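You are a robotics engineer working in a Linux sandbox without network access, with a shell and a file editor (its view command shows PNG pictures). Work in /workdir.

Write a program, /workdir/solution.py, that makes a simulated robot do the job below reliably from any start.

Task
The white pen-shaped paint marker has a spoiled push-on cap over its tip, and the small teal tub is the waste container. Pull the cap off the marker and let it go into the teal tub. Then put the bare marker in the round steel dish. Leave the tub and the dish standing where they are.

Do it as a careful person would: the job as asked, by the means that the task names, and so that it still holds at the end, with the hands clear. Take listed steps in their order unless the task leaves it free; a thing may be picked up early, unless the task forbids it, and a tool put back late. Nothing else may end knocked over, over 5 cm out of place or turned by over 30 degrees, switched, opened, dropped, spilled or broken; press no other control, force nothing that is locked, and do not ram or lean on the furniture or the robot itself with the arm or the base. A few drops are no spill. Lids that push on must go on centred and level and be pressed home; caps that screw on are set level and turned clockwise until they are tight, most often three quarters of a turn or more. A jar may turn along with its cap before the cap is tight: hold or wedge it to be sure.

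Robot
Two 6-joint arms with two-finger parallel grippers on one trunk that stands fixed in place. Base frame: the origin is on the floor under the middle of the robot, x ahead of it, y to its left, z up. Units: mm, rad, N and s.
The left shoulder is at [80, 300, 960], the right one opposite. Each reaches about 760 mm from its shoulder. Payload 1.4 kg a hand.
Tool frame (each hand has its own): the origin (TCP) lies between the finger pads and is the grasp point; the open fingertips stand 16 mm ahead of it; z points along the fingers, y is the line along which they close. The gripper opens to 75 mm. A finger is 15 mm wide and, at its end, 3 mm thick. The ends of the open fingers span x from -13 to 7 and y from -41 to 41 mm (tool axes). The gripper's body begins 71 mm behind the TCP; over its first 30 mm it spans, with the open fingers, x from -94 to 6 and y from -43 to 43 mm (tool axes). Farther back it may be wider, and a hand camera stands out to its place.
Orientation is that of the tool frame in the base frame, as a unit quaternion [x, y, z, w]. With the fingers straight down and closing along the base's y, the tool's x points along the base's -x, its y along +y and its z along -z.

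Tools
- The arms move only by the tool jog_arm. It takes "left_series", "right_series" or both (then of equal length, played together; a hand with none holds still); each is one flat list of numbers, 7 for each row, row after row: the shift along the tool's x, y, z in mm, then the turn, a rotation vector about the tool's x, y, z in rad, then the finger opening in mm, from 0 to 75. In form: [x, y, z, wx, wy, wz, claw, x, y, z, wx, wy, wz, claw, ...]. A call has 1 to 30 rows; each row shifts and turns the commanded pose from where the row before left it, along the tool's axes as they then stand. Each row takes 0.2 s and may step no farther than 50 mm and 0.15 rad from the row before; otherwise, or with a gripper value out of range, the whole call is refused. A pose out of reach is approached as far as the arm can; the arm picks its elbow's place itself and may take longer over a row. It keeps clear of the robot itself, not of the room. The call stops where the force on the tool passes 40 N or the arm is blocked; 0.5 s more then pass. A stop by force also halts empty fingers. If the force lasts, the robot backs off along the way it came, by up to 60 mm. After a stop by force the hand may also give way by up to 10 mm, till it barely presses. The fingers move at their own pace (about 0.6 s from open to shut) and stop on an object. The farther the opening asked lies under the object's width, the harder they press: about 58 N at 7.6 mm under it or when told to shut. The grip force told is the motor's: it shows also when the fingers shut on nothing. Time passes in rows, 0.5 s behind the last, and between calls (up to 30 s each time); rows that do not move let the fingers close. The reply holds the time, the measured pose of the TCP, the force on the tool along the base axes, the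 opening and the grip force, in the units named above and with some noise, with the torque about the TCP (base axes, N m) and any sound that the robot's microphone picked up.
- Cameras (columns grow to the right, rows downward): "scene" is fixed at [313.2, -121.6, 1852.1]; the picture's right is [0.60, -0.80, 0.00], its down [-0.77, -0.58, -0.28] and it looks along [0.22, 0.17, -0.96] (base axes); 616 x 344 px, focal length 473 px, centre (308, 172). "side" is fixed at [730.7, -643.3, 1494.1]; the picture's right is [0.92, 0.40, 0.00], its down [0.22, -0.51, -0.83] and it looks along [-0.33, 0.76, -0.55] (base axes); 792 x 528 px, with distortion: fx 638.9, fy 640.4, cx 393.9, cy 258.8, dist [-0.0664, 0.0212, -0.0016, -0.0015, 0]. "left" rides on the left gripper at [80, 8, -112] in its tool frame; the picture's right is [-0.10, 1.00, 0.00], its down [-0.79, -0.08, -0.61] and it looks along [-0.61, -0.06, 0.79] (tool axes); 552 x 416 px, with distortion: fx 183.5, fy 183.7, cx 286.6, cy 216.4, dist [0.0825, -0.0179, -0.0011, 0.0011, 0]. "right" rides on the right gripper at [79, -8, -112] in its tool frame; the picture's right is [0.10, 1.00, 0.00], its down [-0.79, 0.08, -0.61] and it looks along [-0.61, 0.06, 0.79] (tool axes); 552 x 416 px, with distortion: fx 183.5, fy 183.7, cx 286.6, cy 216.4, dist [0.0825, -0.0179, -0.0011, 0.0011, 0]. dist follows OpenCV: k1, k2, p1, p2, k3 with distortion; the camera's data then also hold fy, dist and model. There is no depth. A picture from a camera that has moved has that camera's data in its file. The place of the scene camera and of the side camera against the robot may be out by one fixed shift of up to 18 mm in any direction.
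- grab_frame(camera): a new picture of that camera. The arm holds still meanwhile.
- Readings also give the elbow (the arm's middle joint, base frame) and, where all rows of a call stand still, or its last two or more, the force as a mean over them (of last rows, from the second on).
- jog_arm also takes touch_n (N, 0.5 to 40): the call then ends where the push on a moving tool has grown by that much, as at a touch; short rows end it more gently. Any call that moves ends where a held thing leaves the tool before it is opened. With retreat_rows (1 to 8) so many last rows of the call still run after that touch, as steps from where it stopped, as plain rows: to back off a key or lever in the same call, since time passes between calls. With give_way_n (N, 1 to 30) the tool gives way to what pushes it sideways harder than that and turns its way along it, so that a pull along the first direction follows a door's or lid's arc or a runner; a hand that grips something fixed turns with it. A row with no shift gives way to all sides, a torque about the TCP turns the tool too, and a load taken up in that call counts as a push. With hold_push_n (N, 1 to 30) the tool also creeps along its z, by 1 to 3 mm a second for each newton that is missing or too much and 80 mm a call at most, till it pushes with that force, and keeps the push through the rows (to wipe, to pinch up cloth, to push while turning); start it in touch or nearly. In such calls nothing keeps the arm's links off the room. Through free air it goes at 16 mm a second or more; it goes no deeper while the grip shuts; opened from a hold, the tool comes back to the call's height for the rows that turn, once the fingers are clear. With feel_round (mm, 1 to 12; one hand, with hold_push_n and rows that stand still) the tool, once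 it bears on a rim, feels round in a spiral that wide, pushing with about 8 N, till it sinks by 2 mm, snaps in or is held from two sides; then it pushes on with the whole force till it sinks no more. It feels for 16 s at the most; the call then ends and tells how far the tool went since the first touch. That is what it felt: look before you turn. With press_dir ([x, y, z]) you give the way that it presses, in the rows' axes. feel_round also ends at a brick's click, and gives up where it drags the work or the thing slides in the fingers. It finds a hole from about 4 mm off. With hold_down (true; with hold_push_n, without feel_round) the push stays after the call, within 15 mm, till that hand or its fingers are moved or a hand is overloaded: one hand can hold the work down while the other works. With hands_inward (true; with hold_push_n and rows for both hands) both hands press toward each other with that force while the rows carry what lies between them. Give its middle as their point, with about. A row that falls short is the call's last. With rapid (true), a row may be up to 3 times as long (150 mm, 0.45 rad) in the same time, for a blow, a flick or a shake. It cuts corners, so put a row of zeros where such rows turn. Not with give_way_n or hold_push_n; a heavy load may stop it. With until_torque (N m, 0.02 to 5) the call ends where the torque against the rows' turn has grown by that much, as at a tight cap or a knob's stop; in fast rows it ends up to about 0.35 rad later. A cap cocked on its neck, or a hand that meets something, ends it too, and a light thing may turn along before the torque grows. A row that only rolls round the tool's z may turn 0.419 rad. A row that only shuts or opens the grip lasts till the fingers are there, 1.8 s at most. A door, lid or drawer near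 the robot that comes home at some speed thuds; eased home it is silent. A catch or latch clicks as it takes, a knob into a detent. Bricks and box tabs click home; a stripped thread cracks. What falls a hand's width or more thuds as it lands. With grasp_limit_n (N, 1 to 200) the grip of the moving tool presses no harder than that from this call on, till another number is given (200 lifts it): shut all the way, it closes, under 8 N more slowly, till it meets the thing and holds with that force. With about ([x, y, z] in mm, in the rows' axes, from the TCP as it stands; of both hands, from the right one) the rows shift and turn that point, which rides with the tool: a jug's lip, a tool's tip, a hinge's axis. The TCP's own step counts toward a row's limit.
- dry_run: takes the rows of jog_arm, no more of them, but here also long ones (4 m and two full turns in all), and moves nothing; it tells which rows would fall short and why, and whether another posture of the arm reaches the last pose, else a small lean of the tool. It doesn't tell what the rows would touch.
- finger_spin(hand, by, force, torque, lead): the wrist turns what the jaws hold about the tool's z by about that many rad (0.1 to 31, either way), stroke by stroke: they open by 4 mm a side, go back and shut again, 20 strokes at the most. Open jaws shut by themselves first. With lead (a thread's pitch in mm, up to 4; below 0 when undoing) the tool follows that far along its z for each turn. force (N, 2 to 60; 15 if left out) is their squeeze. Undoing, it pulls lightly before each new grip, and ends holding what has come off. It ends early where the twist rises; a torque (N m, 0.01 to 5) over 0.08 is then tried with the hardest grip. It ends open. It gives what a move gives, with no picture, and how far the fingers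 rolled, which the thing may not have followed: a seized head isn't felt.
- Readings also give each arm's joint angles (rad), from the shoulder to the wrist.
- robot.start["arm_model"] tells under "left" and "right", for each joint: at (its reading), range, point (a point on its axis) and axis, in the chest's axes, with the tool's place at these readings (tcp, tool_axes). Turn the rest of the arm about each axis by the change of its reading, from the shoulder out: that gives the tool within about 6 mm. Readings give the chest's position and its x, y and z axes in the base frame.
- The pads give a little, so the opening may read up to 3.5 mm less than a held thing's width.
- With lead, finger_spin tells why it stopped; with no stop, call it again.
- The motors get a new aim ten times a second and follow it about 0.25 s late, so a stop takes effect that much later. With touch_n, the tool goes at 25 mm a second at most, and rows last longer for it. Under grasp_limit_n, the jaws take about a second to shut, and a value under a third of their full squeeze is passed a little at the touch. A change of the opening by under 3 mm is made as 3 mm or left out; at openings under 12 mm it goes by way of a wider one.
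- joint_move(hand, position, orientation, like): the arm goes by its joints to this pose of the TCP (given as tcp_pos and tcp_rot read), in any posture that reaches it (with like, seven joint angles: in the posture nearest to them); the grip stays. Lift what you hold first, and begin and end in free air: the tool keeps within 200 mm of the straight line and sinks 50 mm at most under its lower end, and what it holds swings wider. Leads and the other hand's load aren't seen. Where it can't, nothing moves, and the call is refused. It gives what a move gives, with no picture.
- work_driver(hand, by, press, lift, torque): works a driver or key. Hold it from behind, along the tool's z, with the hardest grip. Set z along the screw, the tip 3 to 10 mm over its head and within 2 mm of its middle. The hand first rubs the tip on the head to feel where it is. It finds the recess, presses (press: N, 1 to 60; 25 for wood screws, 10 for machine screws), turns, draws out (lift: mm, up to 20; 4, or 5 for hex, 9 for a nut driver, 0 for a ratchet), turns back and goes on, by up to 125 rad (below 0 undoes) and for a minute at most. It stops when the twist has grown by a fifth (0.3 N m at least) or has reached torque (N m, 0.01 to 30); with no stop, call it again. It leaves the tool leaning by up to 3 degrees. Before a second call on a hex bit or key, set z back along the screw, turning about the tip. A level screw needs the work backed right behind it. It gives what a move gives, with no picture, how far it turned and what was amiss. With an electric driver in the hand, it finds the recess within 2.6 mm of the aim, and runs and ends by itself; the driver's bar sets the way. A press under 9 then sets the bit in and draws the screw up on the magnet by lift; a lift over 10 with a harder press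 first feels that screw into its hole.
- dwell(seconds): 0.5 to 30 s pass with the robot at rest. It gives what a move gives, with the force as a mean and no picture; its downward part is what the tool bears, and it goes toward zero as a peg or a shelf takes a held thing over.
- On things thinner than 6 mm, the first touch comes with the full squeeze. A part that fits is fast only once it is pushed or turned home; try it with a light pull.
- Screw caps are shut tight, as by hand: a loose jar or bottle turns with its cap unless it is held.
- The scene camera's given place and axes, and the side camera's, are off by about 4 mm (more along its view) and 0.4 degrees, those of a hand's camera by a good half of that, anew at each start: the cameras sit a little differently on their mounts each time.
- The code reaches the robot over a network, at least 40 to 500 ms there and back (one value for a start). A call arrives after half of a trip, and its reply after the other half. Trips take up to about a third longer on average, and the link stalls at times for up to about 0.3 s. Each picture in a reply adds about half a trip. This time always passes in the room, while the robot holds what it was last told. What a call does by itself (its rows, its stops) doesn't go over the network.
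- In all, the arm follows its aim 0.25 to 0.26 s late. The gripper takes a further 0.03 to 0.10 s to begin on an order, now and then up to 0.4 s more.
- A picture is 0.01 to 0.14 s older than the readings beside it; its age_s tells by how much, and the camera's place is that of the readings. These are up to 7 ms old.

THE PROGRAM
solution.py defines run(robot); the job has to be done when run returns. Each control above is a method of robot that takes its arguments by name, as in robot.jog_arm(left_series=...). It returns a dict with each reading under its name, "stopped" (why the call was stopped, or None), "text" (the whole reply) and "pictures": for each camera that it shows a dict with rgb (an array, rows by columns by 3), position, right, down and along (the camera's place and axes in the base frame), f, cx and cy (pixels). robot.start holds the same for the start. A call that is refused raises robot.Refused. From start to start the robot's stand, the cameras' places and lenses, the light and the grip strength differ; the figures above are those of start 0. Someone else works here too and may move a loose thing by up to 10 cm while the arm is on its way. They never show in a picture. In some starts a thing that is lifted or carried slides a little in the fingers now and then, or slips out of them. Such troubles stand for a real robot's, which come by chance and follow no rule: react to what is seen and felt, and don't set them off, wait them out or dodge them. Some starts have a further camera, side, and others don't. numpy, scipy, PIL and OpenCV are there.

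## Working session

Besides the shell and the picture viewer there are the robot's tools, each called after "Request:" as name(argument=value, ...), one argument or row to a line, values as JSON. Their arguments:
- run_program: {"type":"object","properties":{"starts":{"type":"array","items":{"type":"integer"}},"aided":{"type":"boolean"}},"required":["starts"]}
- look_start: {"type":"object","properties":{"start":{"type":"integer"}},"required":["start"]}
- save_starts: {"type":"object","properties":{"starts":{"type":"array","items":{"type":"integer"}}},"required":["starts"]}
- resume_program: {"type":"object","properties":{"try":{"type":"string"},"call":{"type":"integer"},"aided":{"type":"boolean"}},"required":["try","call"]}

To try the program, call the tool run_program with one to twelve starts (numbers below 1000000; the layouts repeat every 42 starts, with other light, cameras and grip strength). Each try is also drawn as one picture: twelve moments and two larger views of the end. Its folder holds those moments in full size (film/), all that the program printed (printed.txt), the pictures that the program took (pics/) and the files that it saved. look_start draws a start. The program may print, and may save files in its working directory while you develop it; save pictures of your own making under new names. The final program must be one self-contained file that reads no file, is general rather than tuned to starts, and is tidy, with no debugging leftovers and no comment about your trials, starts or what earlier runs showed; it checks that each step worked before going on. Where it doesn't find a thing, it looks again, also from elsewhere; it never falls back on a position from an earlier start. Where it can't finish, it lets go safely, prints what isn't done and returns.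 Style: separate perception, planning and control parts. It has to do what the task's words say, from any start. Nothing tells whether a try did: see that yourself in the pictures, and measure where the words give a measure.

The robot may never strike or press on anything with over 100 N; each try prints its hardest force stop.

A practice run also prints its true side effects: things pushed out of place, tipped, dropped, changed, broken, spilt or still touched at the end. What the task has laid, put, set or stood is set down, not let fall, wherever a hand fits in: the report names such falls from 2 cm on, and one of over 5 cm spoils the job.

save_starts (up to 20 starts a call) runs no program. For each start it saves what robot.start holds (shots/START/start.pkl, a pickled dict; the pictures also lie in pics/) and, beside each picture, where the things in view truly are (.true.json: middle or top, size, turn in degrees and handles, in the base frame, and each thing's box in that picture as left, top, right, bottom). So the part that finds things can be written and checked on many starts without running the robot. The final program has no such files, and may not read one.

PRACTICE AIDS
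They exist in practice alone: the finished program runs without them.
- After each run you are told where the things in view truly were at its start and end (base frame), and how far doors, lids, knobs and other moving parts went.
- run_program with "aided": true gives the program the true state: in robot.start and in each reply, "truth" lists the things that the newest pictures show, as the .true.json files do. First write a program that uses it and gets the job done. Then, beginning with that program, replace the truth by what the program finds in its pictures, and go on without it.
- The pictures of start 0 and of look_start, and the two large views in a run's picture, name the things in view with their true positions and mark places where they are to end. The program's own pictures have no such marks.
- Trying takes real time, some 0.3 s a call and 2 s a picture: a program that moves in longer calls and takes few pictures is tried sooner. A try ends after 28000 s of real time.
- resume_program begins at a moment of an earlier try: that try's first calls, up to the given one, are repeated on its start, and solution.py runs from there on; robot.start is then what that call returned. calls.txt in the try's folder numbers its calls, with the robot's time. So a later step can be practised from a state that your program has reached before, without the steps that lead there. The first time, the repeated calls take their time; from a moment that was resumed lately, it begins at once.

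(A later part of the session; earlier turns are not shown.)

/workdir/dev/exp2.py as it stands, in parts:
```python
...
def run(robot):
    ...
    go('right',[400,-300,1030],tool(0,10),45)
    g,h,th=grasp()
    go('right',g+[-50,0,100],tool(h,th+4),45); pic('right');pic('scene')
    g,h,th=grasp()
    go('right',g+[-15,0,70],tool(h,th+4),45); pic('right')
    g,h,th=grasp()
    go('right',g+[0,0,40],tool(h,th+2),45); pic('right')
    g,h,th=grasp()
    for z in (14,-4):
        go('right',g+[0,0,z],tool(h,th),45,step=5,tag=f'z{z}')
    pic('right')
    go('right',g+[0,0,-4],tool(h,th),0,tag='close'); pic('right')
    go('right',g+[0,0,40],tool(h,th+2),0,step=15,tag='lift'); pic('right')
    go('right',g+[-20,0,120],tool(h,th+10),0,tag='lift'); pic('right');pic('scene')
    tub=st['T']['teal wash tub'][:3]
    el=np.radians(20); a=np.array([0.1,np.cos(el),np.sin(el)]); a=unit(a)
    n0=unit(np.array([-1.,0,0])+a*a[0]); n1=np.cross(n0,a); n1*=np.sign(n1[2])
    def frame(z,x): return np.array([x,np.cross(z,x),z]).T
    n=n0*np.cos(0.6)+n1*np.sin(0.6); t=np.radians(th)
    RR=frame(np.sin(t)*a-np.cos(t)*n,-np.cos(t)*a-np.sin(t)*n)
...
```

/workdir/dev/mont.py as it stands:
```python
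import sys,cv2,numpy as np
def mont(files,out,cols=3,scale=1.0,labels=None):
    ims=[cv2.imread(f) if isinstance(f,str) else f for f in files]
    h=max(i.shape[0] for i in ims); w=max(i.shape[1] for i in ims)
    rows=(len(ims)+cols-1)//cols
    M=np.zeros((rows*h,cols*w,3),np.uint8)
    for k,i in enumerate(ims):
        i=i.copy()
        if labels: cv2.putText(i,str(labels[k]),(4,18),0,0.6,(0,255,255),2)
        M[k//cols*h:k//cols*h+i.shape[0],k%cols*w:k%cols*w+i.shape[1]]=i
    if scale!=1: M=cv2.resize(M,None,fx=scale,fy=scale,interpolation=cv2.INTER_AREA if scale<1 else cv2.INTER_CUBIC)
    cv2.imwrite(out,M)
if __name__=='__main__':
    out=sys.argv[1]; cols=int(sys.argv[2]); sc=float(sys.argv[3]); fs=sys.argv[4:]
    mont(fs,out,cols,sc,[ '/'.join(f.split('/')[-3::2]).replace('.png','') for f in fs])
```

View /workdir/dev/m1.png

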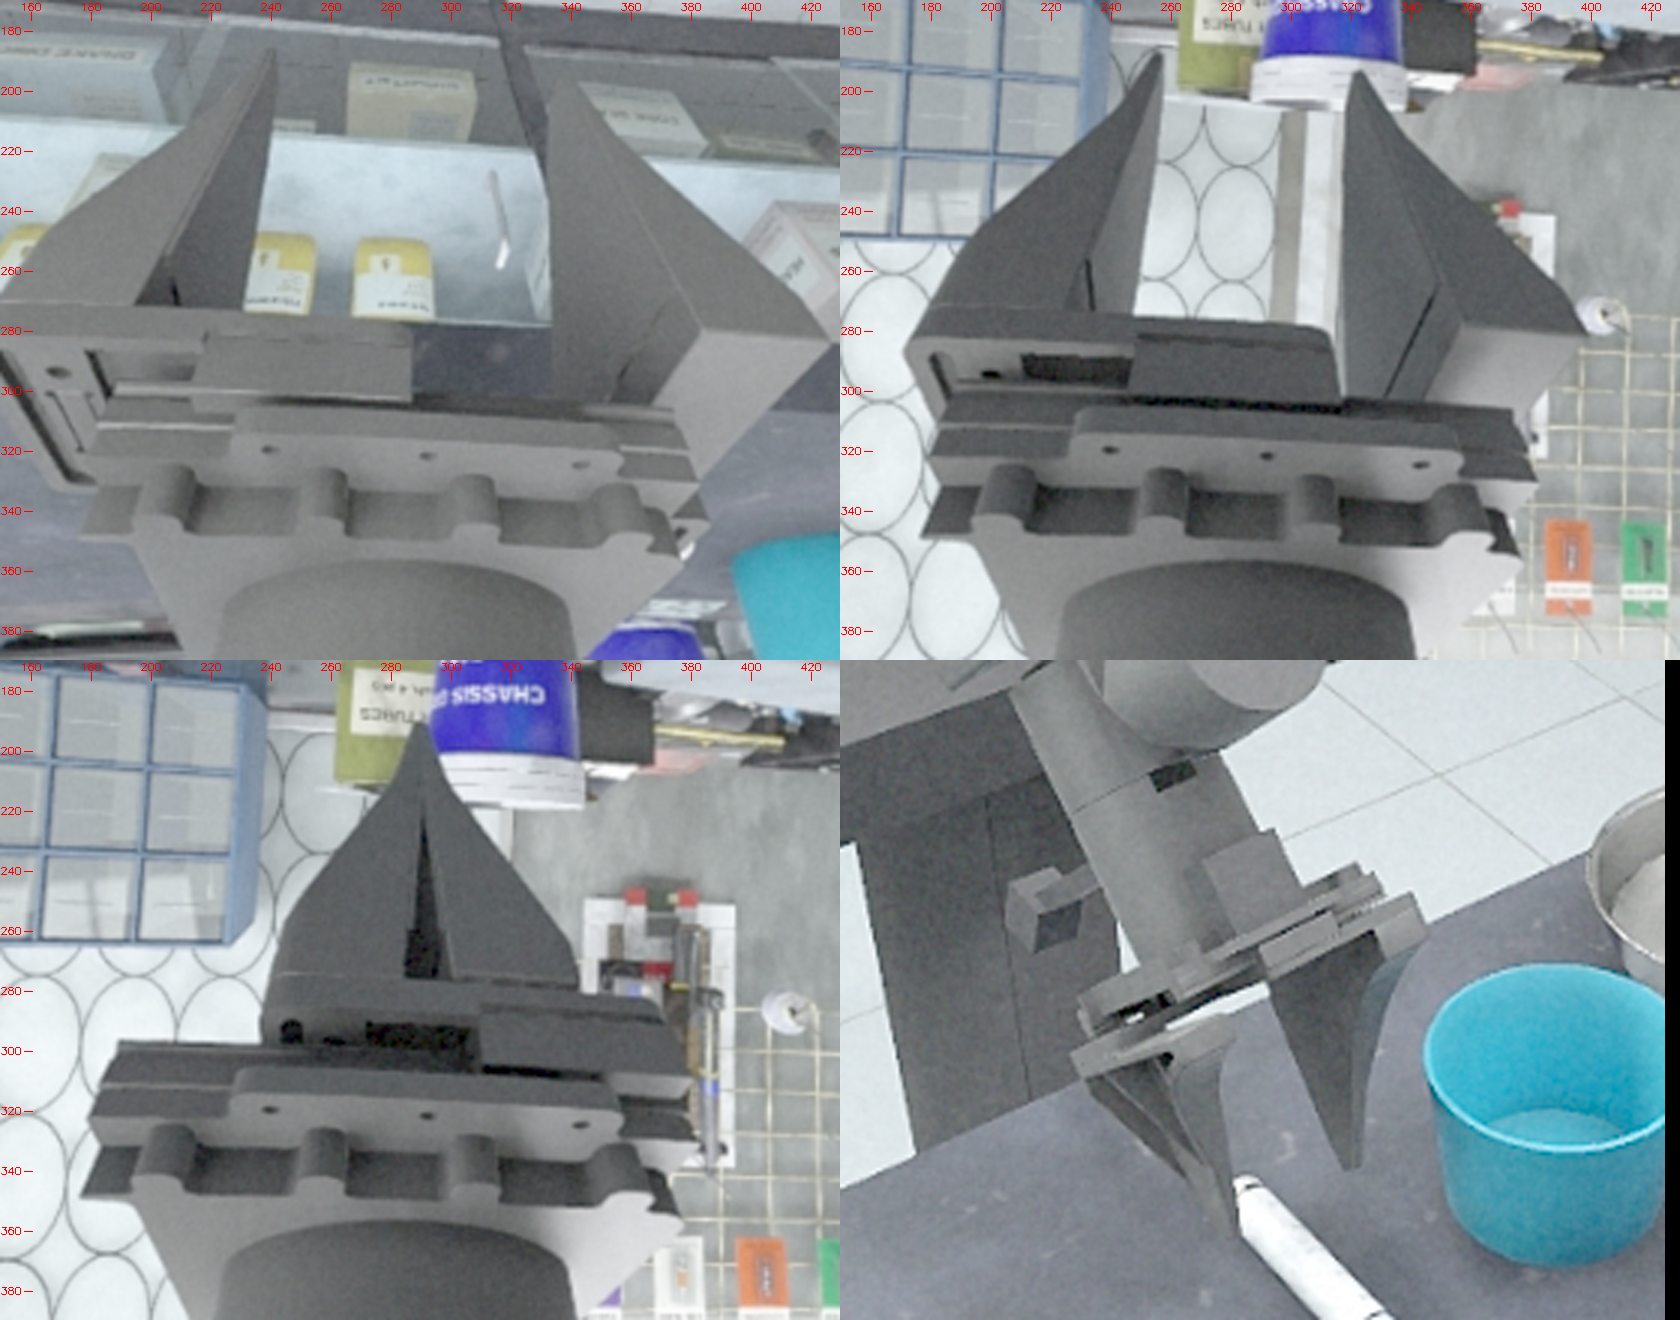

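View /workdir/dev/m2.png

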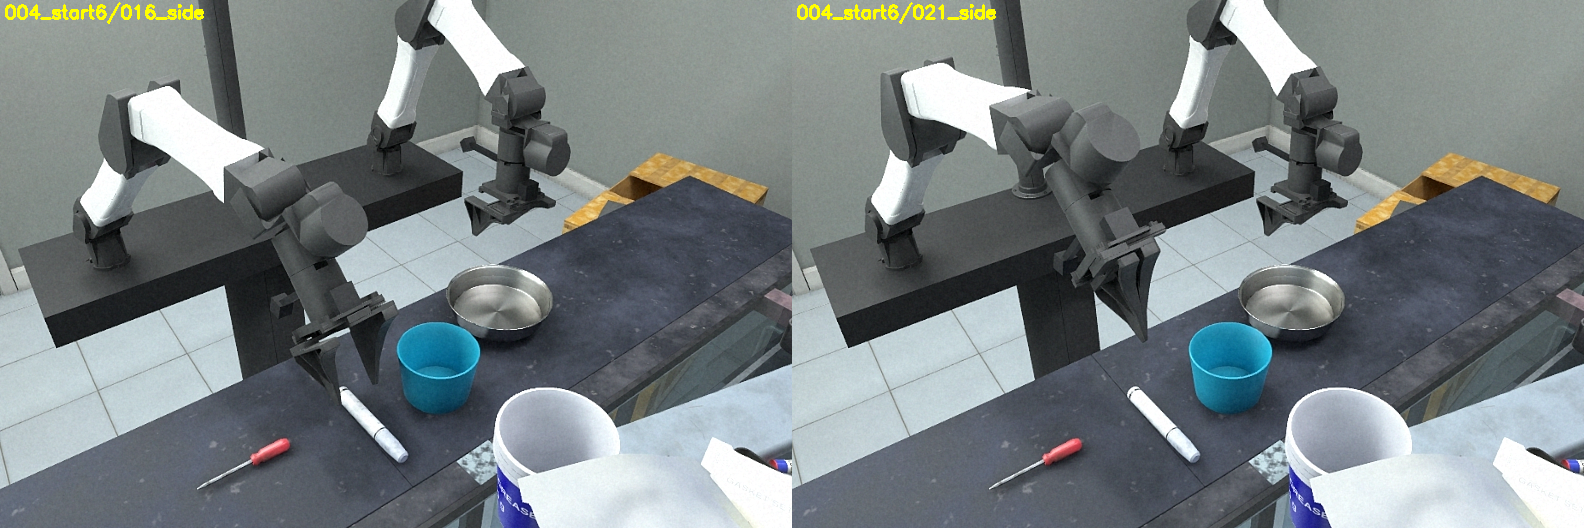

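```bash
cd /workdir; ls runs/006_start0/pics/*.png | xargs -n1 basename | tr '\n' ' '; cat runs/006_start3/calls.txt | tr '\n' ';'; python3 dev/mont.py dev/m1.png 3 1 runs/006_start3/pics/{014,017,019}_right.png $(ls runs/006_start0/pics/02*_left.png) $(ls runs/006_start0/pics/02*_right.png)  runs/006_start3/pics/{026_left,028_left,029_right}.png && python3 dev/mont.py dev/m2.png 2 1 runs/006_start{0,6}/pics/02*_side.png
```

```text
000_left.png 000_right.png 000_scene.png 000_side.png 003_right.png 004_scene.png 006_right.png 008_right.png 012_right.png 014_right.png 016_right.png 019_right.png 020_scene.png 022_scene.png 026_left.png 028_left.png 029_right.png 030_scene.png 031_side.png 1 1.7 s jog_arm;2 4.5 s jog_arm;3 4.8 s grab_frame;4 5.2 s grab_frame;5 6.6 s jog_arm;6 6.9 s grab_frame;7 8.3 s jog_arm;8 8.6 s grab_frame;9 10.8 s jog_arm;10 12.4 s jog_arm;11 12.8 s grab_frame;12 14.7 s jog_arm;13 15.0 s grab_frame;14 16.5 s jog_arm;15 16.8 s grab_frame;16 18.4 s jog_arm;17 18.8 s grab_frame;18 19.2 s grab_frame;19 23.0 s jog_arm;20 23.3 s grab_frame;21 25.7 s jog_arm;22 29.3 s jog_arm;23 29.6 s grab_frame;24 31.1 s jog_arm;25 31.4 s grab_frame;26 31.9 s grab_frame;27 32.4 s grab_frame;28 32.9 s grab_frame;[ WARN:0@0.009] global loadsave.cpp:275 findDecoder imread_('runs/006_start0/pics/02*_side.png'): can't open/read file: check file path/integrity
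[ WARN:0@0.009] global loadsave.cpp:275 findDecoder imread_('runs/006_start6/pics/02*_side.png'): can't open/read file: check file path/integrity
Traceback (most recent call last):
  File "/workdir/dev/mont.py", line 15, in <module>
    mont(fs,out,cols,sc,[ '/'.join(f.split('/')[-3::2]).replace('.png','') for f in fs])
    ~~~~^^^^^^^^^^^^^^^^^^^^^^^^^^^^^^^^^^^^^^^^^^^^^^^^^^^^^^^^^^^^^^^^^^^^^^^^^^^^^^^^
  File "/workdir/dev/mont.py", line 4, in mont
    h=max(i.shape[0] for i in ims); w=max(i.shape[1] for i in ims)
  File "/workdir/dev/mont.py", line 4, in <genexpr>
    h=max(i.shape[0] for i in ims); w=max(i.shape[1] for i in ims)
          ^^^^^^^
AttributeError: 'NoneType' object has no attribute 'shape'
```

```bash
cd /workdir; python3 dev/mont.py dev/m2.png 2 1 runs/006_start{0,6}/pics/03*_side.png
```

```text
(no output)
```

View /workdir/dev/m1.png

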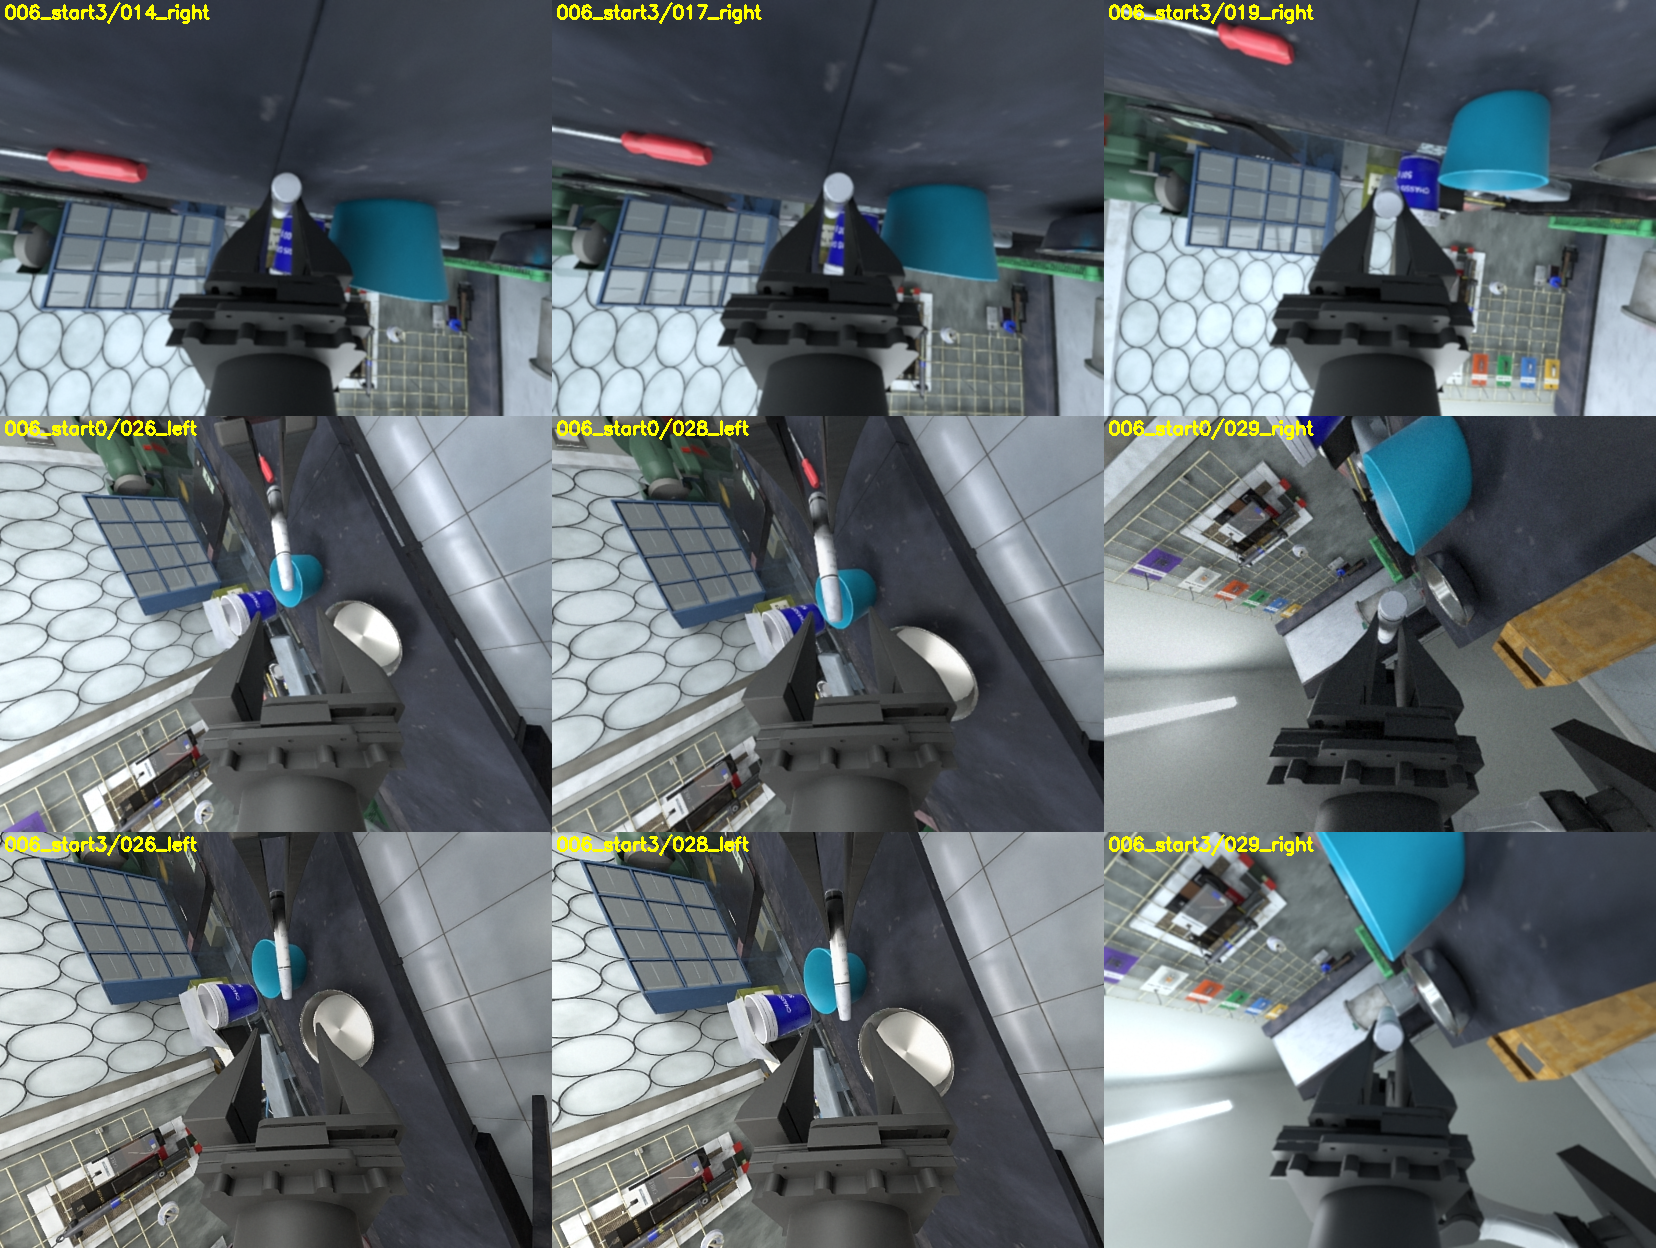

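View /workdir/dev/m2.png

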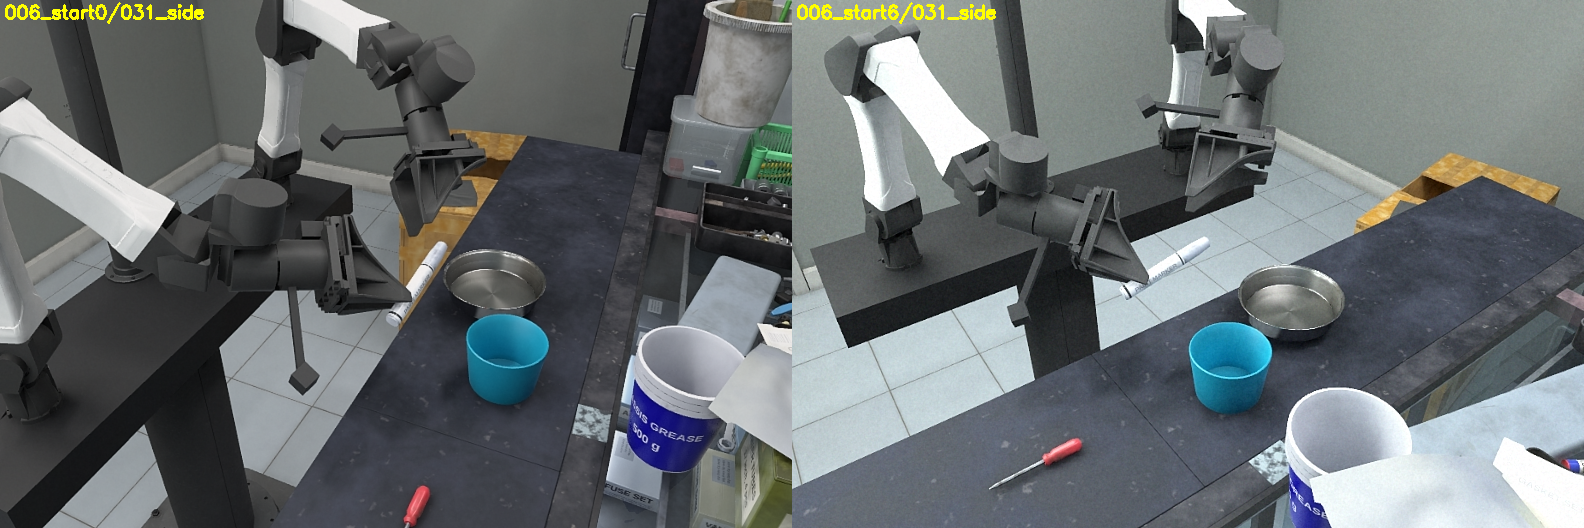

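```bash
cd /workdir; df -h . | tail -1; cat > dev/logger.py <<'E'


class _Logged:
    def __init__(self, robot):
        self._r = robot; self.start = robot.start; self.Refused = robot.Refused
        self.log = [('start', {}, self._slim(robot.start))]
    def _slim(self, r):
        r = dict(r)
        if 'pictures' in r:
            r['pictures'] = {c: dict(p) for c, p in r['pictures'].items()}
        return r
    def __getattr__(self, name):
        f = getattr(self._r, name)
        def call(**k):
            r = f(**k); self.log.append((name, k, self._slim(r))); return r
        return call

_run = run
def run(robot):
    import pickle, contextlib, io, cv2, traceback
    L = _Logged(robot); out = io.StringIO(); globals()['_LOG'] = L.log
    try:
        with contextlib.redirect_stdout(out):
            _run(L)
    finally:
        for _, _, r in L.log:
            for p in r.get('pictures', {}).values():
                if 'rgb' in p: p['png'] = cv2.imencode('.png', p.pop('rgb'))[1].tobytes()
        pickle.dump(L.log, open('log.pkl', 'wb'))
        open('out.txt', 'w').write(out.getvalue())
        print('\n'.join(l[:200] for l in out.getvalue().splitlines()[-1:]))
E
sed -i "s/go('right',g+\[0,0,-4\],tool(h,th),0,tag='close')/go('right',g+[0,0,z],tool(h,th),0,tag='close')/; s/for z in (14,-4)/for z in (14,-9)/" dev/exp2.py; cat dev/exp2.py dev/logger.py > solution.py
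```

```text
/dev/vda        252G  1.8G   80G   3% /
```

Request:
run_program(
  starts=[1,2,4,5,7,8,9,10,11,12,13,14],
  aided=true,
)

```text
start 1: the program ran to its end; ended at 29 s after 28 calls; force stops 0; side effects: paint marker is still touched; picture: runs/007_start1/film.png
truly, at the start (base frame, mm): paint marker middle [665.0, -153.0, 909.0], turned -88.0 degrees; steel parts dish middle [610.0, 110.0, 921.0], turned -90.0 degrees; red screwdriver middle [640.0, -300.0, 906.0], turned -90.0 degrees; marker cap middle [717.0, -151.0, 909.0], turned -88.0 degrees; teal wash tub middle [670.0, -50.0, 935.0], turned -90.0 degrees
truly, at the end (base frame, mm): paint marker middle [561.0, -76.0, 1015.0], turned -10.0 degrees; steel parts dish middle [610.0, 110.0, 921.0], turned -90.0 degrees; marker cap middle [568.0, -27.0, 1033.0], turned -10.0 degrees; teal wash tub middle [670.0, -50.0, 935.0], turned -90.0 degrees; red screwdriver middle [640.0, -300.0, 906.0], turned -90.0 degrees; empty grease tub middle [872.0, -74.0, 974.0], turned -30.0 degrees; empty grease tub middle [872.0, -74.0, 965.0], turned -60.0 degrees; empty grease tub middle [872.0, -74.0, 956.0], turned -90.0 degrees
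truly, parts that move: counting scale tare button slides from 0 (shut) to 2 (open) mm: -0 at the start, -0 to -0 on the way, -0 at the end
[0.382, 0.485, 0.0, 1.157, 0.677, 1.215, 1.461] [0.318, 0.225, 0.0, 2.053, -0.429, 1.152, -0.993]

start 2: the program ran to its end; ended at 25 s after 28 calls; force stops 0; side effects: paint marker is still touched; picture: runs/007_start2/film.png
truly, at the start (base frame, mm): paint marker middle [665.0, -253.0, 909.0], turned -88.0 degrees; steel parts dish middle [610.0, 10.0, 921.0], turned -90.0 degrees; red screwdriver middle [640.0, -400.0, 906.0], turned -90.0 degrees; teal wash tub middle [670.0, -150.0, 935.0], turned -90.0 degrees; marker cap middle [717.0, -251.0, 909.0], turned -88.0 degrees
truly, at the end (base frame, mm): paint marker middle [562.0, -83.0, 1015.0], turned -10.0 degrees; steel parts dish middle [610.0, 10.0, 921.0], turned -90.0 degrees; marker cap middle [569.0, -33.0, 1032.0], turned -10.0 degrees; teal wash tub middle [670.0, -150.0, 935.0], turned -90.0 degrees; red screwdriver middle [640.0, -400.0, 906.0], turned -90.0 degrees; empty grease tub middle [872.0, -174.0, 974.0], turned -30.0 degrees; empty grease tub middle [872.0, -174.0, 965.0], turned -60.0 degrees; empty grease tub middle [872.0, -174.0, 956.0], turned -90.0 degrees; small ring spanner middle [944.0, -118.0, 903.0], turned 82.0 degrees; rubber grommet middle [962.0, -23.0, 924.0], turned -91.0 degrees; fuse set box middle [865.0, -60.0, 715.0], turned -93.0 degrees; socket case lid middle [934.0, 88.0, 911.0], turned -15.0 degrees
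truly, parts that move: counting scale tare button slides from 0 (shut) to 2 (open) mm: -0 at the start, -0 to -0 on the way, -0 at the end
[0.382, 0.476, 0.0, 1.176, 0.672, 1.22, 1.463] [0.309, 0.225, 0.0, 2.058, -0.436, 1.143, -0.993]

start 4: the program ran to its end; ended at 26 s after 28 calls; force stops 0; side effects: paint marker is still touched; picture: runs/007_start4/film.png
truly, at the start (base frame, mm): paint marker middle [665.0, -203.0, 909.0], turned -88.0 degrees; steel parts dish middle [610.0, 60.0, 921.0], turned -90.0 degrees; red screwdriver middle [640.0, -350.0, 906.0], turned -90.0 degrees; marker cap middle [717.0, -201.0, 909.0], turned -88.0 degrees; teal wash tub middle [670.0, -100.0, 935.0], turned -90.0 degrees
truly, at the end (base frame, mm): paint marker middle [557.0, -81.0, 1029.0], turned -8.0 degrees; steel parts dish middle [610.0, 60.0, 921.0], turned -90.0 degrees; marker cap middle [563.0, -31.0, 1045.0], turned -8.0 degrees; teal wash tub middle [670.0, -100.0, 935.0], turned -90.0 degrees; red screwdriver middle [640.0, -350.0, 906.0], turned -90.0 degrees; empty grease tub middle [872.0, -124.0, 974.0], turned -30.0 degrees; empty grease tub middle [872.0, -124.0, 965.0], turned -60.0 degrees; empty grease tub middle [872.0, -124.0, 956.0], turned -90.0 degrees; small ring spanner middle [944.0, -68.0, 903.0], turned 82.0 degrees; rubber grommet middle [962.0, 27.0, 924.0], turned -91.0 degrees
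truly, parts that move: counting scale tare button slides from 0 (shut) to 2 (open) mm: -0 at the start, -0 to -0 on the way, -0 at the end
[0.38, 0.496, 0.0, 1.14, 0.691, 1.211, 1.457] [0.309, 0.227, 0.0, 2.044, -0.419, 1.148, -0.993]

start 5: the program ran to its end; ended at 30 s after 28 calls; force stops 0; side effects: paint marker is still touched; picture: runs/007_start5/film.png
truly, at the start (base frame, mm): paint marker middle [615.0, -153.0, 909.0], turned -88.0 degrees; steel parts dish middle [560.0, 110.0, 921.0], turned -90.0 degrees; red screwdriver middle [590.0, -300.0, 906.0], turned -90.0 degrees; marker cap middle [667.0, -151.0, 909.0], turned -88.0 degrees; teal wash tub middle [620.0, -50.0, 935.0], turned -90.0 degrees; counting scale tare button middle [784.0, -505.0, 919.0], slid to -0.0 (shut 0.0, open 2.0)
truly, at the end (base frame, mm): paint marker middle [512.0, -79.0, 1010.0], turned -9.0 degrees; steel parts dish middle [560.0, 110.0, 921.0], turned -90.0 degrees; marker cap middle [518.0, -29.0, 1027.0], turned -9.0 degrees; teal wash tub middle [620.0, -50.0, 935.0], turned -90.0 degrees; red screwdriver middle [590.0, -300.0, 906.0], turned -90.0 degrees; empty grease tub middle [822.0, -74.0, 974.0], turned -30.0 degrees; empty grease tub middle [822.0, -74.0, 965.0], turned -60.0 degrees; empty grease tub middle [822.0, -74.0, 956.0], turned -90.0 degrees; small ring spanner middle [894.0, -18.0, 903.0], turned 82.0 degrees
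truly, parts that move: counting scale tare button slides from 0 (shut) to 2 (open) mm: -0 at the start, -0 to -0 on the way, -0 at the end
[0.433, 0.288, 0.0, 1.443, 0.581, 1.25, 1.496] [0.363, 0.051, 0.0, 2.248, -0.456, 1.192, -0.979]

start 7: the program ran to its end; ended at 33 s after 28 calls; force stops 0; side effects: paint marker is still touched; picture: runs/007_start7/film.png
truly, at the start (base frame, mm): paint marker middle [665.0, -253.0, 909.0], turned -88.0 degrees; steel parts dish middle [610.0, 10.0, 921.0], turned -90.0 degrees; red screwdriver middle [640.0, -400.0, 906.0], turned -90.0 degrees; teal wash tub middle [670.0, -150.0, 935.0], turned -90.0 degrees; marker cap middle [717.0, -251.0, 909.0], turned -88.0 degrees
truly, at the end (base frame, mm): paint marker middle [568.0, -82.0, 1008.0], turned -9.0 degrees; steel parts dish middle [610.0, 10.0, 921.0], turned -90.0 degrees; marker cap middle [574.0, -32.0, 1023.0], turned -9.0 degrees; teal wash tub middle [670.0, -150.0, 935.0], turned -90.0 degrees; red screwdriver middle [640.0, -400.0, 906.0], turned -90.0 degrees; empty grease tub middle [872.0, -174.0, 974.0], turned -30.0 degrees; empty grease tub middle [872.0, -174.0, 965.0], turned -60.0 degrees; empty grease tub middle [872.0, -174.0, 956.0], turned -90.0 degrees; small ring spanner middle [944.0, -118.0, 903.0], turned 82.0 degrees; fuse set box middle [865.0, -60.0, 715.0], turned -93.0 degrees; socket case lid middle [934.0, 88.0, 911.0], turned -15.0 degrees
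truly, parts that move: counting scale tare button slides from 0 (shut) to 2 (open) mm: -0 at the start, -0 to -0 on the way, -0 at the end
[0.384, 0.483, 0.0, 1.162, 0.679, 1.213, 1.457] [0.309, 0.223, 0.0, 2.053, -0.426, 1.147, -0.991]

start 8: the program ran to its end; ended at 28 s after 28 calls; force stops 0; side effects: paint marker is still touched; picture: runs/007_start8/film.png
truly, at the start (base frame, mm): paint marker middle [715.0, -203.0, 909.0], turned -88.0 degrees; steel parts dish middle [660.0, 60.0, 921.0], turned -90.0 degrees; red screwdriver middle [690.0, -350.0, 906.0], turned -90.0 degrees; teal wash tub middle [720.0, -100.0, 935.0], turned -90.0 degrees; marker cap middle [767.0, -201.0, 909.0], turned -88.0 degrees
truly, at the end (base frame, mm): paint marker middle [618.0, -78.0, 1014.0], turned -10.0 degrees; steel parts dish middle [660.0, 60.0, 921.0], turned -90.0 degrees; marker cap middle [624.0, -28.0, 1030.0], turned -10.0 degrees; teal wash tub middle [720.0, -100.0, 935.0], turned -90.0 degrees; red screwdriver middle [690.0, -350.0, 906.0], turned -90.0 degrees; empty grease tub middle [922.0, -124.0, 974.0], turned -30.0 degrees; empty grease tub middle [922.0, -124.0, 965.0], turned -60.0 degrees; empty grease tub middle [922.0, -124.0, 956.0], turned -90.0 degrees; small ring spanner middle [994.0, -68.0, 903.0], turned 82.0 degrees; rubber grommet middle [1012.0, 27.0, 924.0], turned -91.0 degrees
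truly, parts that move: counting scale tare button slides from 0 (shut) to 2 (open) mm: -0 at the start, -0 to -0 on the way, -0 at the end
[0.344, 0.775, 0.0, 0.675, 0.885, 1.185, 1.429] [0.223, 0.433, 0.0, 1.857, -0.527, 0.934, -0.967]

start 9: the program ran to its end; ended at 32 s after 28 calls; force stops 0; side effects: paint marker is still touched; picture: runs/007_start9/film.png
truly, at the start (base frame, mm): paint marker middle [665.0, -203.0, 909.0], turned -88.0 degrees; steel parts dish middle [610.0, 60.0, 921.0], turned -90.0 degrees; red screwdriver middle [640.0, -350.0, 906.0], turned -90.0 degrees; marker cap middle [717.0, -201.0, 909.0], turned -88.0 degrees; teal wash tub middle [670.0, -100.0, 935.0], turned -90.0 degrees
truly, at the end (base frame, mm): paint marker middle [557.0, -82.0, 1021.0], turned -9.0 degrees; steel parts dish middle [610.0, 60.0, 921.0], turned -90.0 degrees; marker cap middle [562.0, -33.0, 1039.0], turned -9.0 degrees; teal wash tub middle [670.0, -100.0, 935.0], turned -90.0 degrees; red screwdriver middle [640.0, -350.0, 906.0], turned -90.0 degrees; empty grease tub middle [872.0, -124.0, 974.0], turned -30.0 degrees; empty grease tub middle [872.0, -124.0, 965.0], turned -60.0 degrees; empty grease tub middle [872.0, -124.0, 956.0], turned -90.0 degrees; small ring spanner middle [944.0, -68.0, 903.0], turned 82.0 degrees; rubber grommet middle [962.0, 27.0, 924.0], turned -91.0 degrees; fuse set box middle [865.0, -10.0, 715.0], turned -93.0 degrees
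truly, parts that move: counting scale tare button slides from 0 (shut) to 2 (open) mm: -0 at the start, -0 to -0 on the way, -0 at the end
[0.38, 0.483, 0.0, 1.154, 0.686, 1.211, 1.459] [0.309, 0.229, 0.0, 2.047, -0.428, 1.143, -0.995]

start 10: the program ran to its end; ended at 38 s after 28 calls; force stops 0; side effects: paint marker is still touched; picture: runs/007_start10/film.png
truly, at the start (base frame, mm): paint marker middle [615.0, -153.0, 909.0], turned -88.0 degrees; steel parts dish middle [560.0, 110.0, 921.0], turned -90.0 degrees; red screwdriver middle [590.0, -300.0, 906.0], turned -90.0 degrees; marker cap middle [667.0, -151.0, 909.0], turned -88.0 degrees; teal wash tub middle [620.0, -50.0, 935.0], turned -90.0 degrees; counting scale tare button middle [784.0, -505.0, 919.0], slid to -0.0 (shut 0.0, open 2.0)
truly, at the end (base frame, mm): paint marker middle [514.0, -75.0, 1014.0], turned -11.0 degrees; steel parts dish middle [560.0, 110.0, 921.0], turned -90.0 degrees; marker cap middle [522.0, -25.0, 1030.0], turned -11.0 degrees; teal wash tub middle [620.0, -50.0, 935.0], turned -90.0 degrees; red screwdriver middle [590.0, -300.0, 906.0], turned -90.0 degrees; empty grease tub middle [822.0, -74.0, 974.0], turned -30.0 degrees; empty grease tub middle [822.0, -74.0, 965.0], turned -60.0 degrees; empty grease tub middle [822.0, -74.0, 956.0], turned -90.0 degrees; small ring spanner middle [894.0, -18.0, 903.0], turned 82.0 degrees
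truly, parts that move: counting scale tare button slides from 0 (shut) to 2 (open) mm: -0 at the start, -0 to -0 on the way, -0 at the end
[0.428, 0.288, 0.0, 1.449, 0.579, 1.248, 1.494] [0.361, 0.049, 0.0, 2.248, -0.454, 1.189, -0.984]

start 11: the program ran to its end; ended at 33 s after 28 calls; force stops 0; side effects: paint marker is still touched; picture: runs/007_start11/film.png
truly, at the start (base frame, mm): paint marker middle [665.0, -153.0, 909.0], turned -88.0 degrees; steel parts dish middle [610.0, 110.0, 921.0], turned -90.0 degrees; red screwdriver middle [640.0, -300.0, 906.0], turned -90.0 degrees; marker cap middle [717.0, -151.0, 909.0], turned -88.0 degrees; teal wash tub middle [670.0, -50.0, 935.0], turned -90.0 degrees
truly, at the end (base frame, mm): paint marker middle [563.0, -77.0, 1009.0], turned -9.0 degrees; steel parts dish middle [610.0, 110.0, 921.0], turned -90.0 degrees; marker cap middle [571.0, -28.0, 1028.0], turned -9.0 degrees; teal wash tub middle [670.0, -50.0, 935.0], turned -90.0 degrees; red screwdriver middle [640.0, -300.0, 906.0], turned -90.0 degrees; empty grease tub middle [872.0, -74.0, 974.0], turned -30.0 degrees; empty grease tub middle [872.0, -74.0, 965.0], turned -60.0 degrees; empty grease tub middle [872.0, -74.0, 956.0], turned -90.0 degrees; small ring spanner middle [944.0, -18.0, 903.0], turned 82.0 degrees
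truly, parts that move: counting scale tare button slides from 0 (shut) to 2 (open) mm: -0 at the start, -0 to -0 on the way, -0 at the end
[0.38, 0.466, 0.0, 1.189, 0.661, 1.21, 1.461] [0.316, 0.225, 0.0, 2.051, -0.428, 1.145, -0.99]

start 12: the program ran to its end; ended at 34 s after 28 calls; force stops 0; side effects: teal tub was pushed out of place; paint marker is still touched; picture: runs/007_start12/film.png
truly, at the start (base frame, mm): paint marker middle [665.0, -253.0, 909.0], turned -88.0 degrees; steel parts dish middle [610.0, 10.0, 921.0], turned -90.0 degrees; red screwdriver middle [640.0, -400.0, 906.0], turned -90.0 degrees; teal wash tub middle [670.0, -150.0, 935.0], turned -90.0 degrees; marker cap middle [717.0, -251.0, 909.0], turned -88.0 degrees
truly, at the end (base frame, mm): paint marker middle [581.0, -82.0, 971.0], turned -3.0 degrees; steel parts dish middle [610.0, 10.0, 921.0], turned -90.0 degrees; marker cap middle [583.0, -32.0, 989.0], turned -3.0 degrees; teal wash tub middle [681.0, -84.0, 935.0], turned -156.0 degrees; red screwdriver middle [640.0, -400.0, 906.0], turned -90.0 degrees; empty grease tub middle [872.0, -174.0, 965.0], turned -60.0 degrees; empty grease tub middle [872.0, -174.0, 974.0], turned -30.0 degrees; empty grease tub middle [872.0, -174.0, 956.0], turned -90.0 degrees; small ring spanner middle [944.0, -118.0, 903.0], turned 82.0 degrees; rubber grommet middle [962.0, -23.0, 924.0], turned -91.0 degrees; socket case lid middle [934.0, 88.0, 911.0], turned -15.0 degrees; 26 mm spacer ring middle [985.0, 10.0, 904.0], turned -91.0 degrees; air filter box middle [875.0, 90.0, 725.0], turned -94.0 degrees
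truly, parts that move: counting scale tare button slides from 0 (shut) to 2 (open) mm: -0 at the start, -0 to -0 on the way, -0 at the end
[0.386, 0.489, 0.0, 1.155, 0.674, 1.213, 1.463] [0.309, 0.229, 0.0, 2.044, -0.419, 1.152, -0.993]

start 13: the program ran to its end; ended at 28 s after 28 calls; force stops 0; side effects: paint marker is still touched; picture: runs/007_start13/film.png
truly, at the start (base frame, mm): paint marker middle [715.0, -203.0, 909.0], turned -88.0 degrees; steel parts dish middle [660.0, 60.0, 921.0], turned -90.0 degrees; red screwdriver middle [690.0, -350.0, 906.0], turned -90.0 degrees; teal wash tub middle [720.0, -100.0, 935.0], turned -90.0 degrees; marker cap middle [767.0, -201.0, 909.0], turned -88.0 degrees
truly, at the end (base frame, mm): paint marker middle [602.0, -78.0, 1035.0], turned -12.0 degrees; steel parts dish middle [660.0, 60.0, 921.0], turned -90.0 degrees; marker cap middle [610.0, -29.0, 1053.0], turned -12.0 degrees; teal wash tub middle [720.0, -100.0, 935.0], turned -90.0 degrees; red screwdriver middle [690.0, -350.0, 906.0], turned -90.0 degrees; empty grease tub middle [922.0, -124.0, 974.0], turned -30.0 degrees; empty grease tub middle [922.0, -124.0, 965.0], turned -60.0 degrees; empty grease tub middle [922.0, -124.0, 956.0], turned -90.0 degrees; small ring spanner middle [994.0, -68.0, 903.0], turned 82.0 degrees
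truly, parts that move: counting scale tare button slides from 0 (shut) to 2 (open) mm: -0 at the start, -0 to -0 on the way, -0 at the end
[0.346, 0.754, 0.0, 0.714, 0.853, 1.19, 1.433] [0.22, 0.424, 0.0, 1.869, -0.527, 0.934, -0.969]

start 14: the program ran to its end; ended at 27 s after 28 calls; force stops 0; side effects: paint marker is still touched; picture: runs/007_start14/film.png
truly, at the start (base frame, mm): paint marker middle [665.0, -203.0, 909.0], turned -88.0 degrees; steel parts dish middle [610.0, 60.0, 921.0], turned -90.0 degrees; red screwdriver middle [640.0, -350.0, 906.0], turned -90.0 degrees; marker cap middle [717.0, -201.0, 909.0], turned -88.0 degrees; teal wash tub middle [670.0, -100.0, 935.0], turned -90.0 degrees
truly, at the end (base frame, mm): paint marker middle [575.0, -85.0, 1002.0], turned -26.0 degrees; steel parts dish middle [610.0, 60.0, 921.0], turned -90.0 degrees; marker cap middle [598.0, -37.0, 1004.0], turned -26.0 degrees; teal wash tub middle [670.0, -100.0, 935.0], turned -90.0 degrees; red screwdriver middle [640.0, -350.0, 906.0], turned -90.0 degrees; empty grease tub middle [872.0, -124.0, 974.0], turned -30.0 degrees; empty grease tub middle [872.0, -124.0, 965.0], turned -60.0 degrees; empty grease tub middle [872.0, -124.0, 956.0], turned -90.0 degrees; small ring spanner middle [944.0, -68.0, 903.0], turned 82.0 degrees; rubber grommet middle [962.0, 27.0, 924.0], turned -91.0 degrees; fuse set box middle [865.0, -10.0, 715.0], turned -93.0 degrees
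truly, parts that move: counting scale tare button slides from 0 (shut) to 2 (open) mm: -0 at the start, -0 to -0 on the way, -0 at the end
[0.386, 0.49, 0.0, 1.145, 0.688, 1.218, 1.463] [0.309, 0.223, 0.0, 2.053, -0.428, 1.148, -0.995]
```

```bash
cd /workdir; cat > dev/inhand.py <<'E'
import sys,pickle,numpy as np
from scipy.spatial.transform import Rotation as Rot
np.set_printoptions(precision=1,suppress=True,linewidth=200)
for run in sys.argv[1:]:
    log=pickle.load(open(run+'/log.pkl','rb')); out=[]; last=None
    for i,(name,k,r) in enumerate(log):
        if name=='jog_arm': last=r
        if name=='grab_frame' and k['camera']=='right' and last['right_gripper_width']<30:
            T={t['name']:t for t in r['truth']}
            if 'paint marker' not in T: continue
            m=T['paint marker']; y,t=np.radians([m['yaw']+90,m['tilt']]); a=np.array([np.cos(y)*np.sin(t),np.sin(y)*np.sin(t),np.cos(t)])
            p=np.array(last['right_tcp_pos']); R=Rot.from_quat(last['right_tcp_rot']).as_matrix()
            g=np.array(m['centre'])-27*a; al=R.T@a
            out.append(f"{g-p} {np.degrees(np.arctan2(al[2],-al[0])):.0f}/{np.degrees(np.arcsin(al[1])):.0f}")
    print(run[9:],' | '.join(out),'grip',last['right_grip_force'])
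E
python3 dev/inhand.py runs/006_start* runs/007_start*; grep -h "z-9\|z14" runs/007_start{12,14,13,7}/out.txt; grep MOVED runs/007_start12/out.txt
```

```text
start0 [-1.4  2.3 -4.2] 39/2 | [-1.2  3.4 -4.7] 39/1 | [-0.7 -2.4 -2.8] 39/9 | [-0.8  5.6  6.6] 43/-0 grip 58.3
start3 [ -1.7   0.1 -12. ] 48/2 | [ -0.5   0.4 -11.2] 48/1 | [  0.2   3.2 -14.8] 73/-12 | [ 10.   -0.7 -11.5] 72/3 grip 54.7
start6 [-1.4  2.2 -4.2] 39/-0 | [-1.   2.2 -5.6] 39/-0 | [ 1.  -3.8 -3.4] 38/8 | [-2.7  4.7  4.6] 41/-2 grip 56.9
start1 [-0.9 -0.5 -8.8] 40/-0 | [ -1.3  -1.8 -10.1] 40/-0 | [  0.5  -4.4 -10. ] 39/7 | [ 4.4  1.4 -8.4] 41/-1 grip 58.0
start10 [ -0.8   2.4 -10.2] 39/1 | [ -1.2   2.2 -11. ] 39/-1 | [  0.5  -3.7 -11.9] 39/7 | [  7.5   2.7 -10.9] 43/-1 grip 60.1
start11 [  0.3  -2.9 -12.2] 40/-2 | [ -0.3  -2.8 -13.7] 40/-2 | [  1.7  -6.5 -15.7] 39/6 | [  6.8   0.3 -15.4] 39/-1 grip 59.9
start12 [ -0.8  -4.3 -34.8] 41/3 | [  0.3  -5.7 -39.7] 42/2 | [  7.2  -6.8 -43.9] 41/8 | [ 25.   -1.6 -53.3] 34/2 grip 50.8
start13 [-0.1  1.5  2.4] 47/-0 | [-0.9  1.7  1.3] 47/-1 | [ 1.1 -4.2  4.8] 47/8 | [-6.2  3.6 11.9] 51/-3 grip 53.5
start14 [ -2.1  -1.2 -11.5] 40/1 | [ -1.9  -1.5 -14. ] 39/-0 | [  0.3   4.4 -15.4] 65/-15 | [  9.8  -3.4 -14.2] 63/1 grip 50.7
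start2 [-1.  -2.8 -8.2] 39/2 | [-1.2 -1.2 -9.5] 39/1 | [ 0.5 -6.1 -9.5] 40/8 | [ 4.4 -2.4 -7.2] 41/-0 grip 53.7
start4 [-1.  -3.7 -3.4] 39/3 | [-0.4 -2.3 -3.8] 40/1 | [ 0.1 -6.4 -3. ] 39/11 | [-0.8 -0.8  5.1] 39/1 grip 52.2
start5 [ -2.3  -1.9 -12.5] 39/-0 | [ -1.9  -2.2 -14.1] 39/-1 | [  0.8  -6.9 -15.6] 39/7 | [  6.9  -1.6 -15.5] 40/-1 grip 50.4
start7 [ -2.7   1.5 -12.4] 40/3 | [ -2.3   1.6 -13.6] 40/2 | [ -0.4  -4.  -14.7] 40/8 | [ 10.6  -1.2 -14.7] 41/1 grip 56.0
start8 [ -1.    0.6 -11.4] 47/2 | [ -0.7   1.4 -12.6] 48/2 | [  1.3  -4.9 -13.6] 48/8 | [ 8.2  1.4 -9.7] 51/0 grip 51.8
start9 [-1.7 -3.5 -6.4] 39/1 | [-1.7 -2.8 -7.9] 39/1 | [-0.1 -5.9 -6.1] 39/9 | [-1.  -2.4 -2.3] 40/-1 grip 59.4
z14 t 10.9 err [ 0.3  1.1 22.9] [ 0.1 -2.   0. ] F [-4.8, 0.2, 3.7] w 45.0 0.1  
z-9 t 12.7 err [-0.2  0.8 43.7] [ 0.1 -2.7  0. ] F [1.3, 1.4, 13.6] w 45.0 0.0  
z14 t 8.7 err [-0.3  1.5  6.3] [ 0.2 -0.5 -0.1] F [-4.2, -0.5, 0.1] w 44.9 0.0  
z-9 t 10.3 err [-0.   1.8 20.6] [ 0.3 -1.  -0.1] F [-1.4, -0.7, 7.2] w 44.9 0.1  
z14 t 9.1 err [0.7 1.6 8.4] [ 0.1 -0.7 -0.1] F [3.0, 1.9, 0.2] w 45.0 0.0  
z-9 t 10.8 err [-0.2  1.5  8.3] [ 0.1 -0.5 -0. ] F [3.4, 0.8, 2.2] w 45.0 0.0  
z14 t 10.5 err [0.1 0.5 7.6] [-0.  -0.5 -0. ] F [1.2, 1.3, 0.4] w 45.1 0.1  
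z-9 t 12.3 err [ 0.6  0.7 21.8] [ 0.1 -1.2 -0.1] F [4.8, 0.4, 8.4] w 44.8 0.0  
   MOVED paint marker [666.0, -256.0, 909.0, -85.0, 90]
   MOVED paint marker [664.0, -255.0, 915.0, -86.0, 91]
   MOVED paint marker [653.0, -256.0, 987.0, -79.0, 83]
   MOVED paint marker [652.0, -256.0, 984.0, -80.0, 84]
   MOVED paint marker [582.0, -83.0, 971.0, -3.0, 70]
   MOVED teal wash tub [681.0, -84.0, 935.0, -156.0, 0]
```

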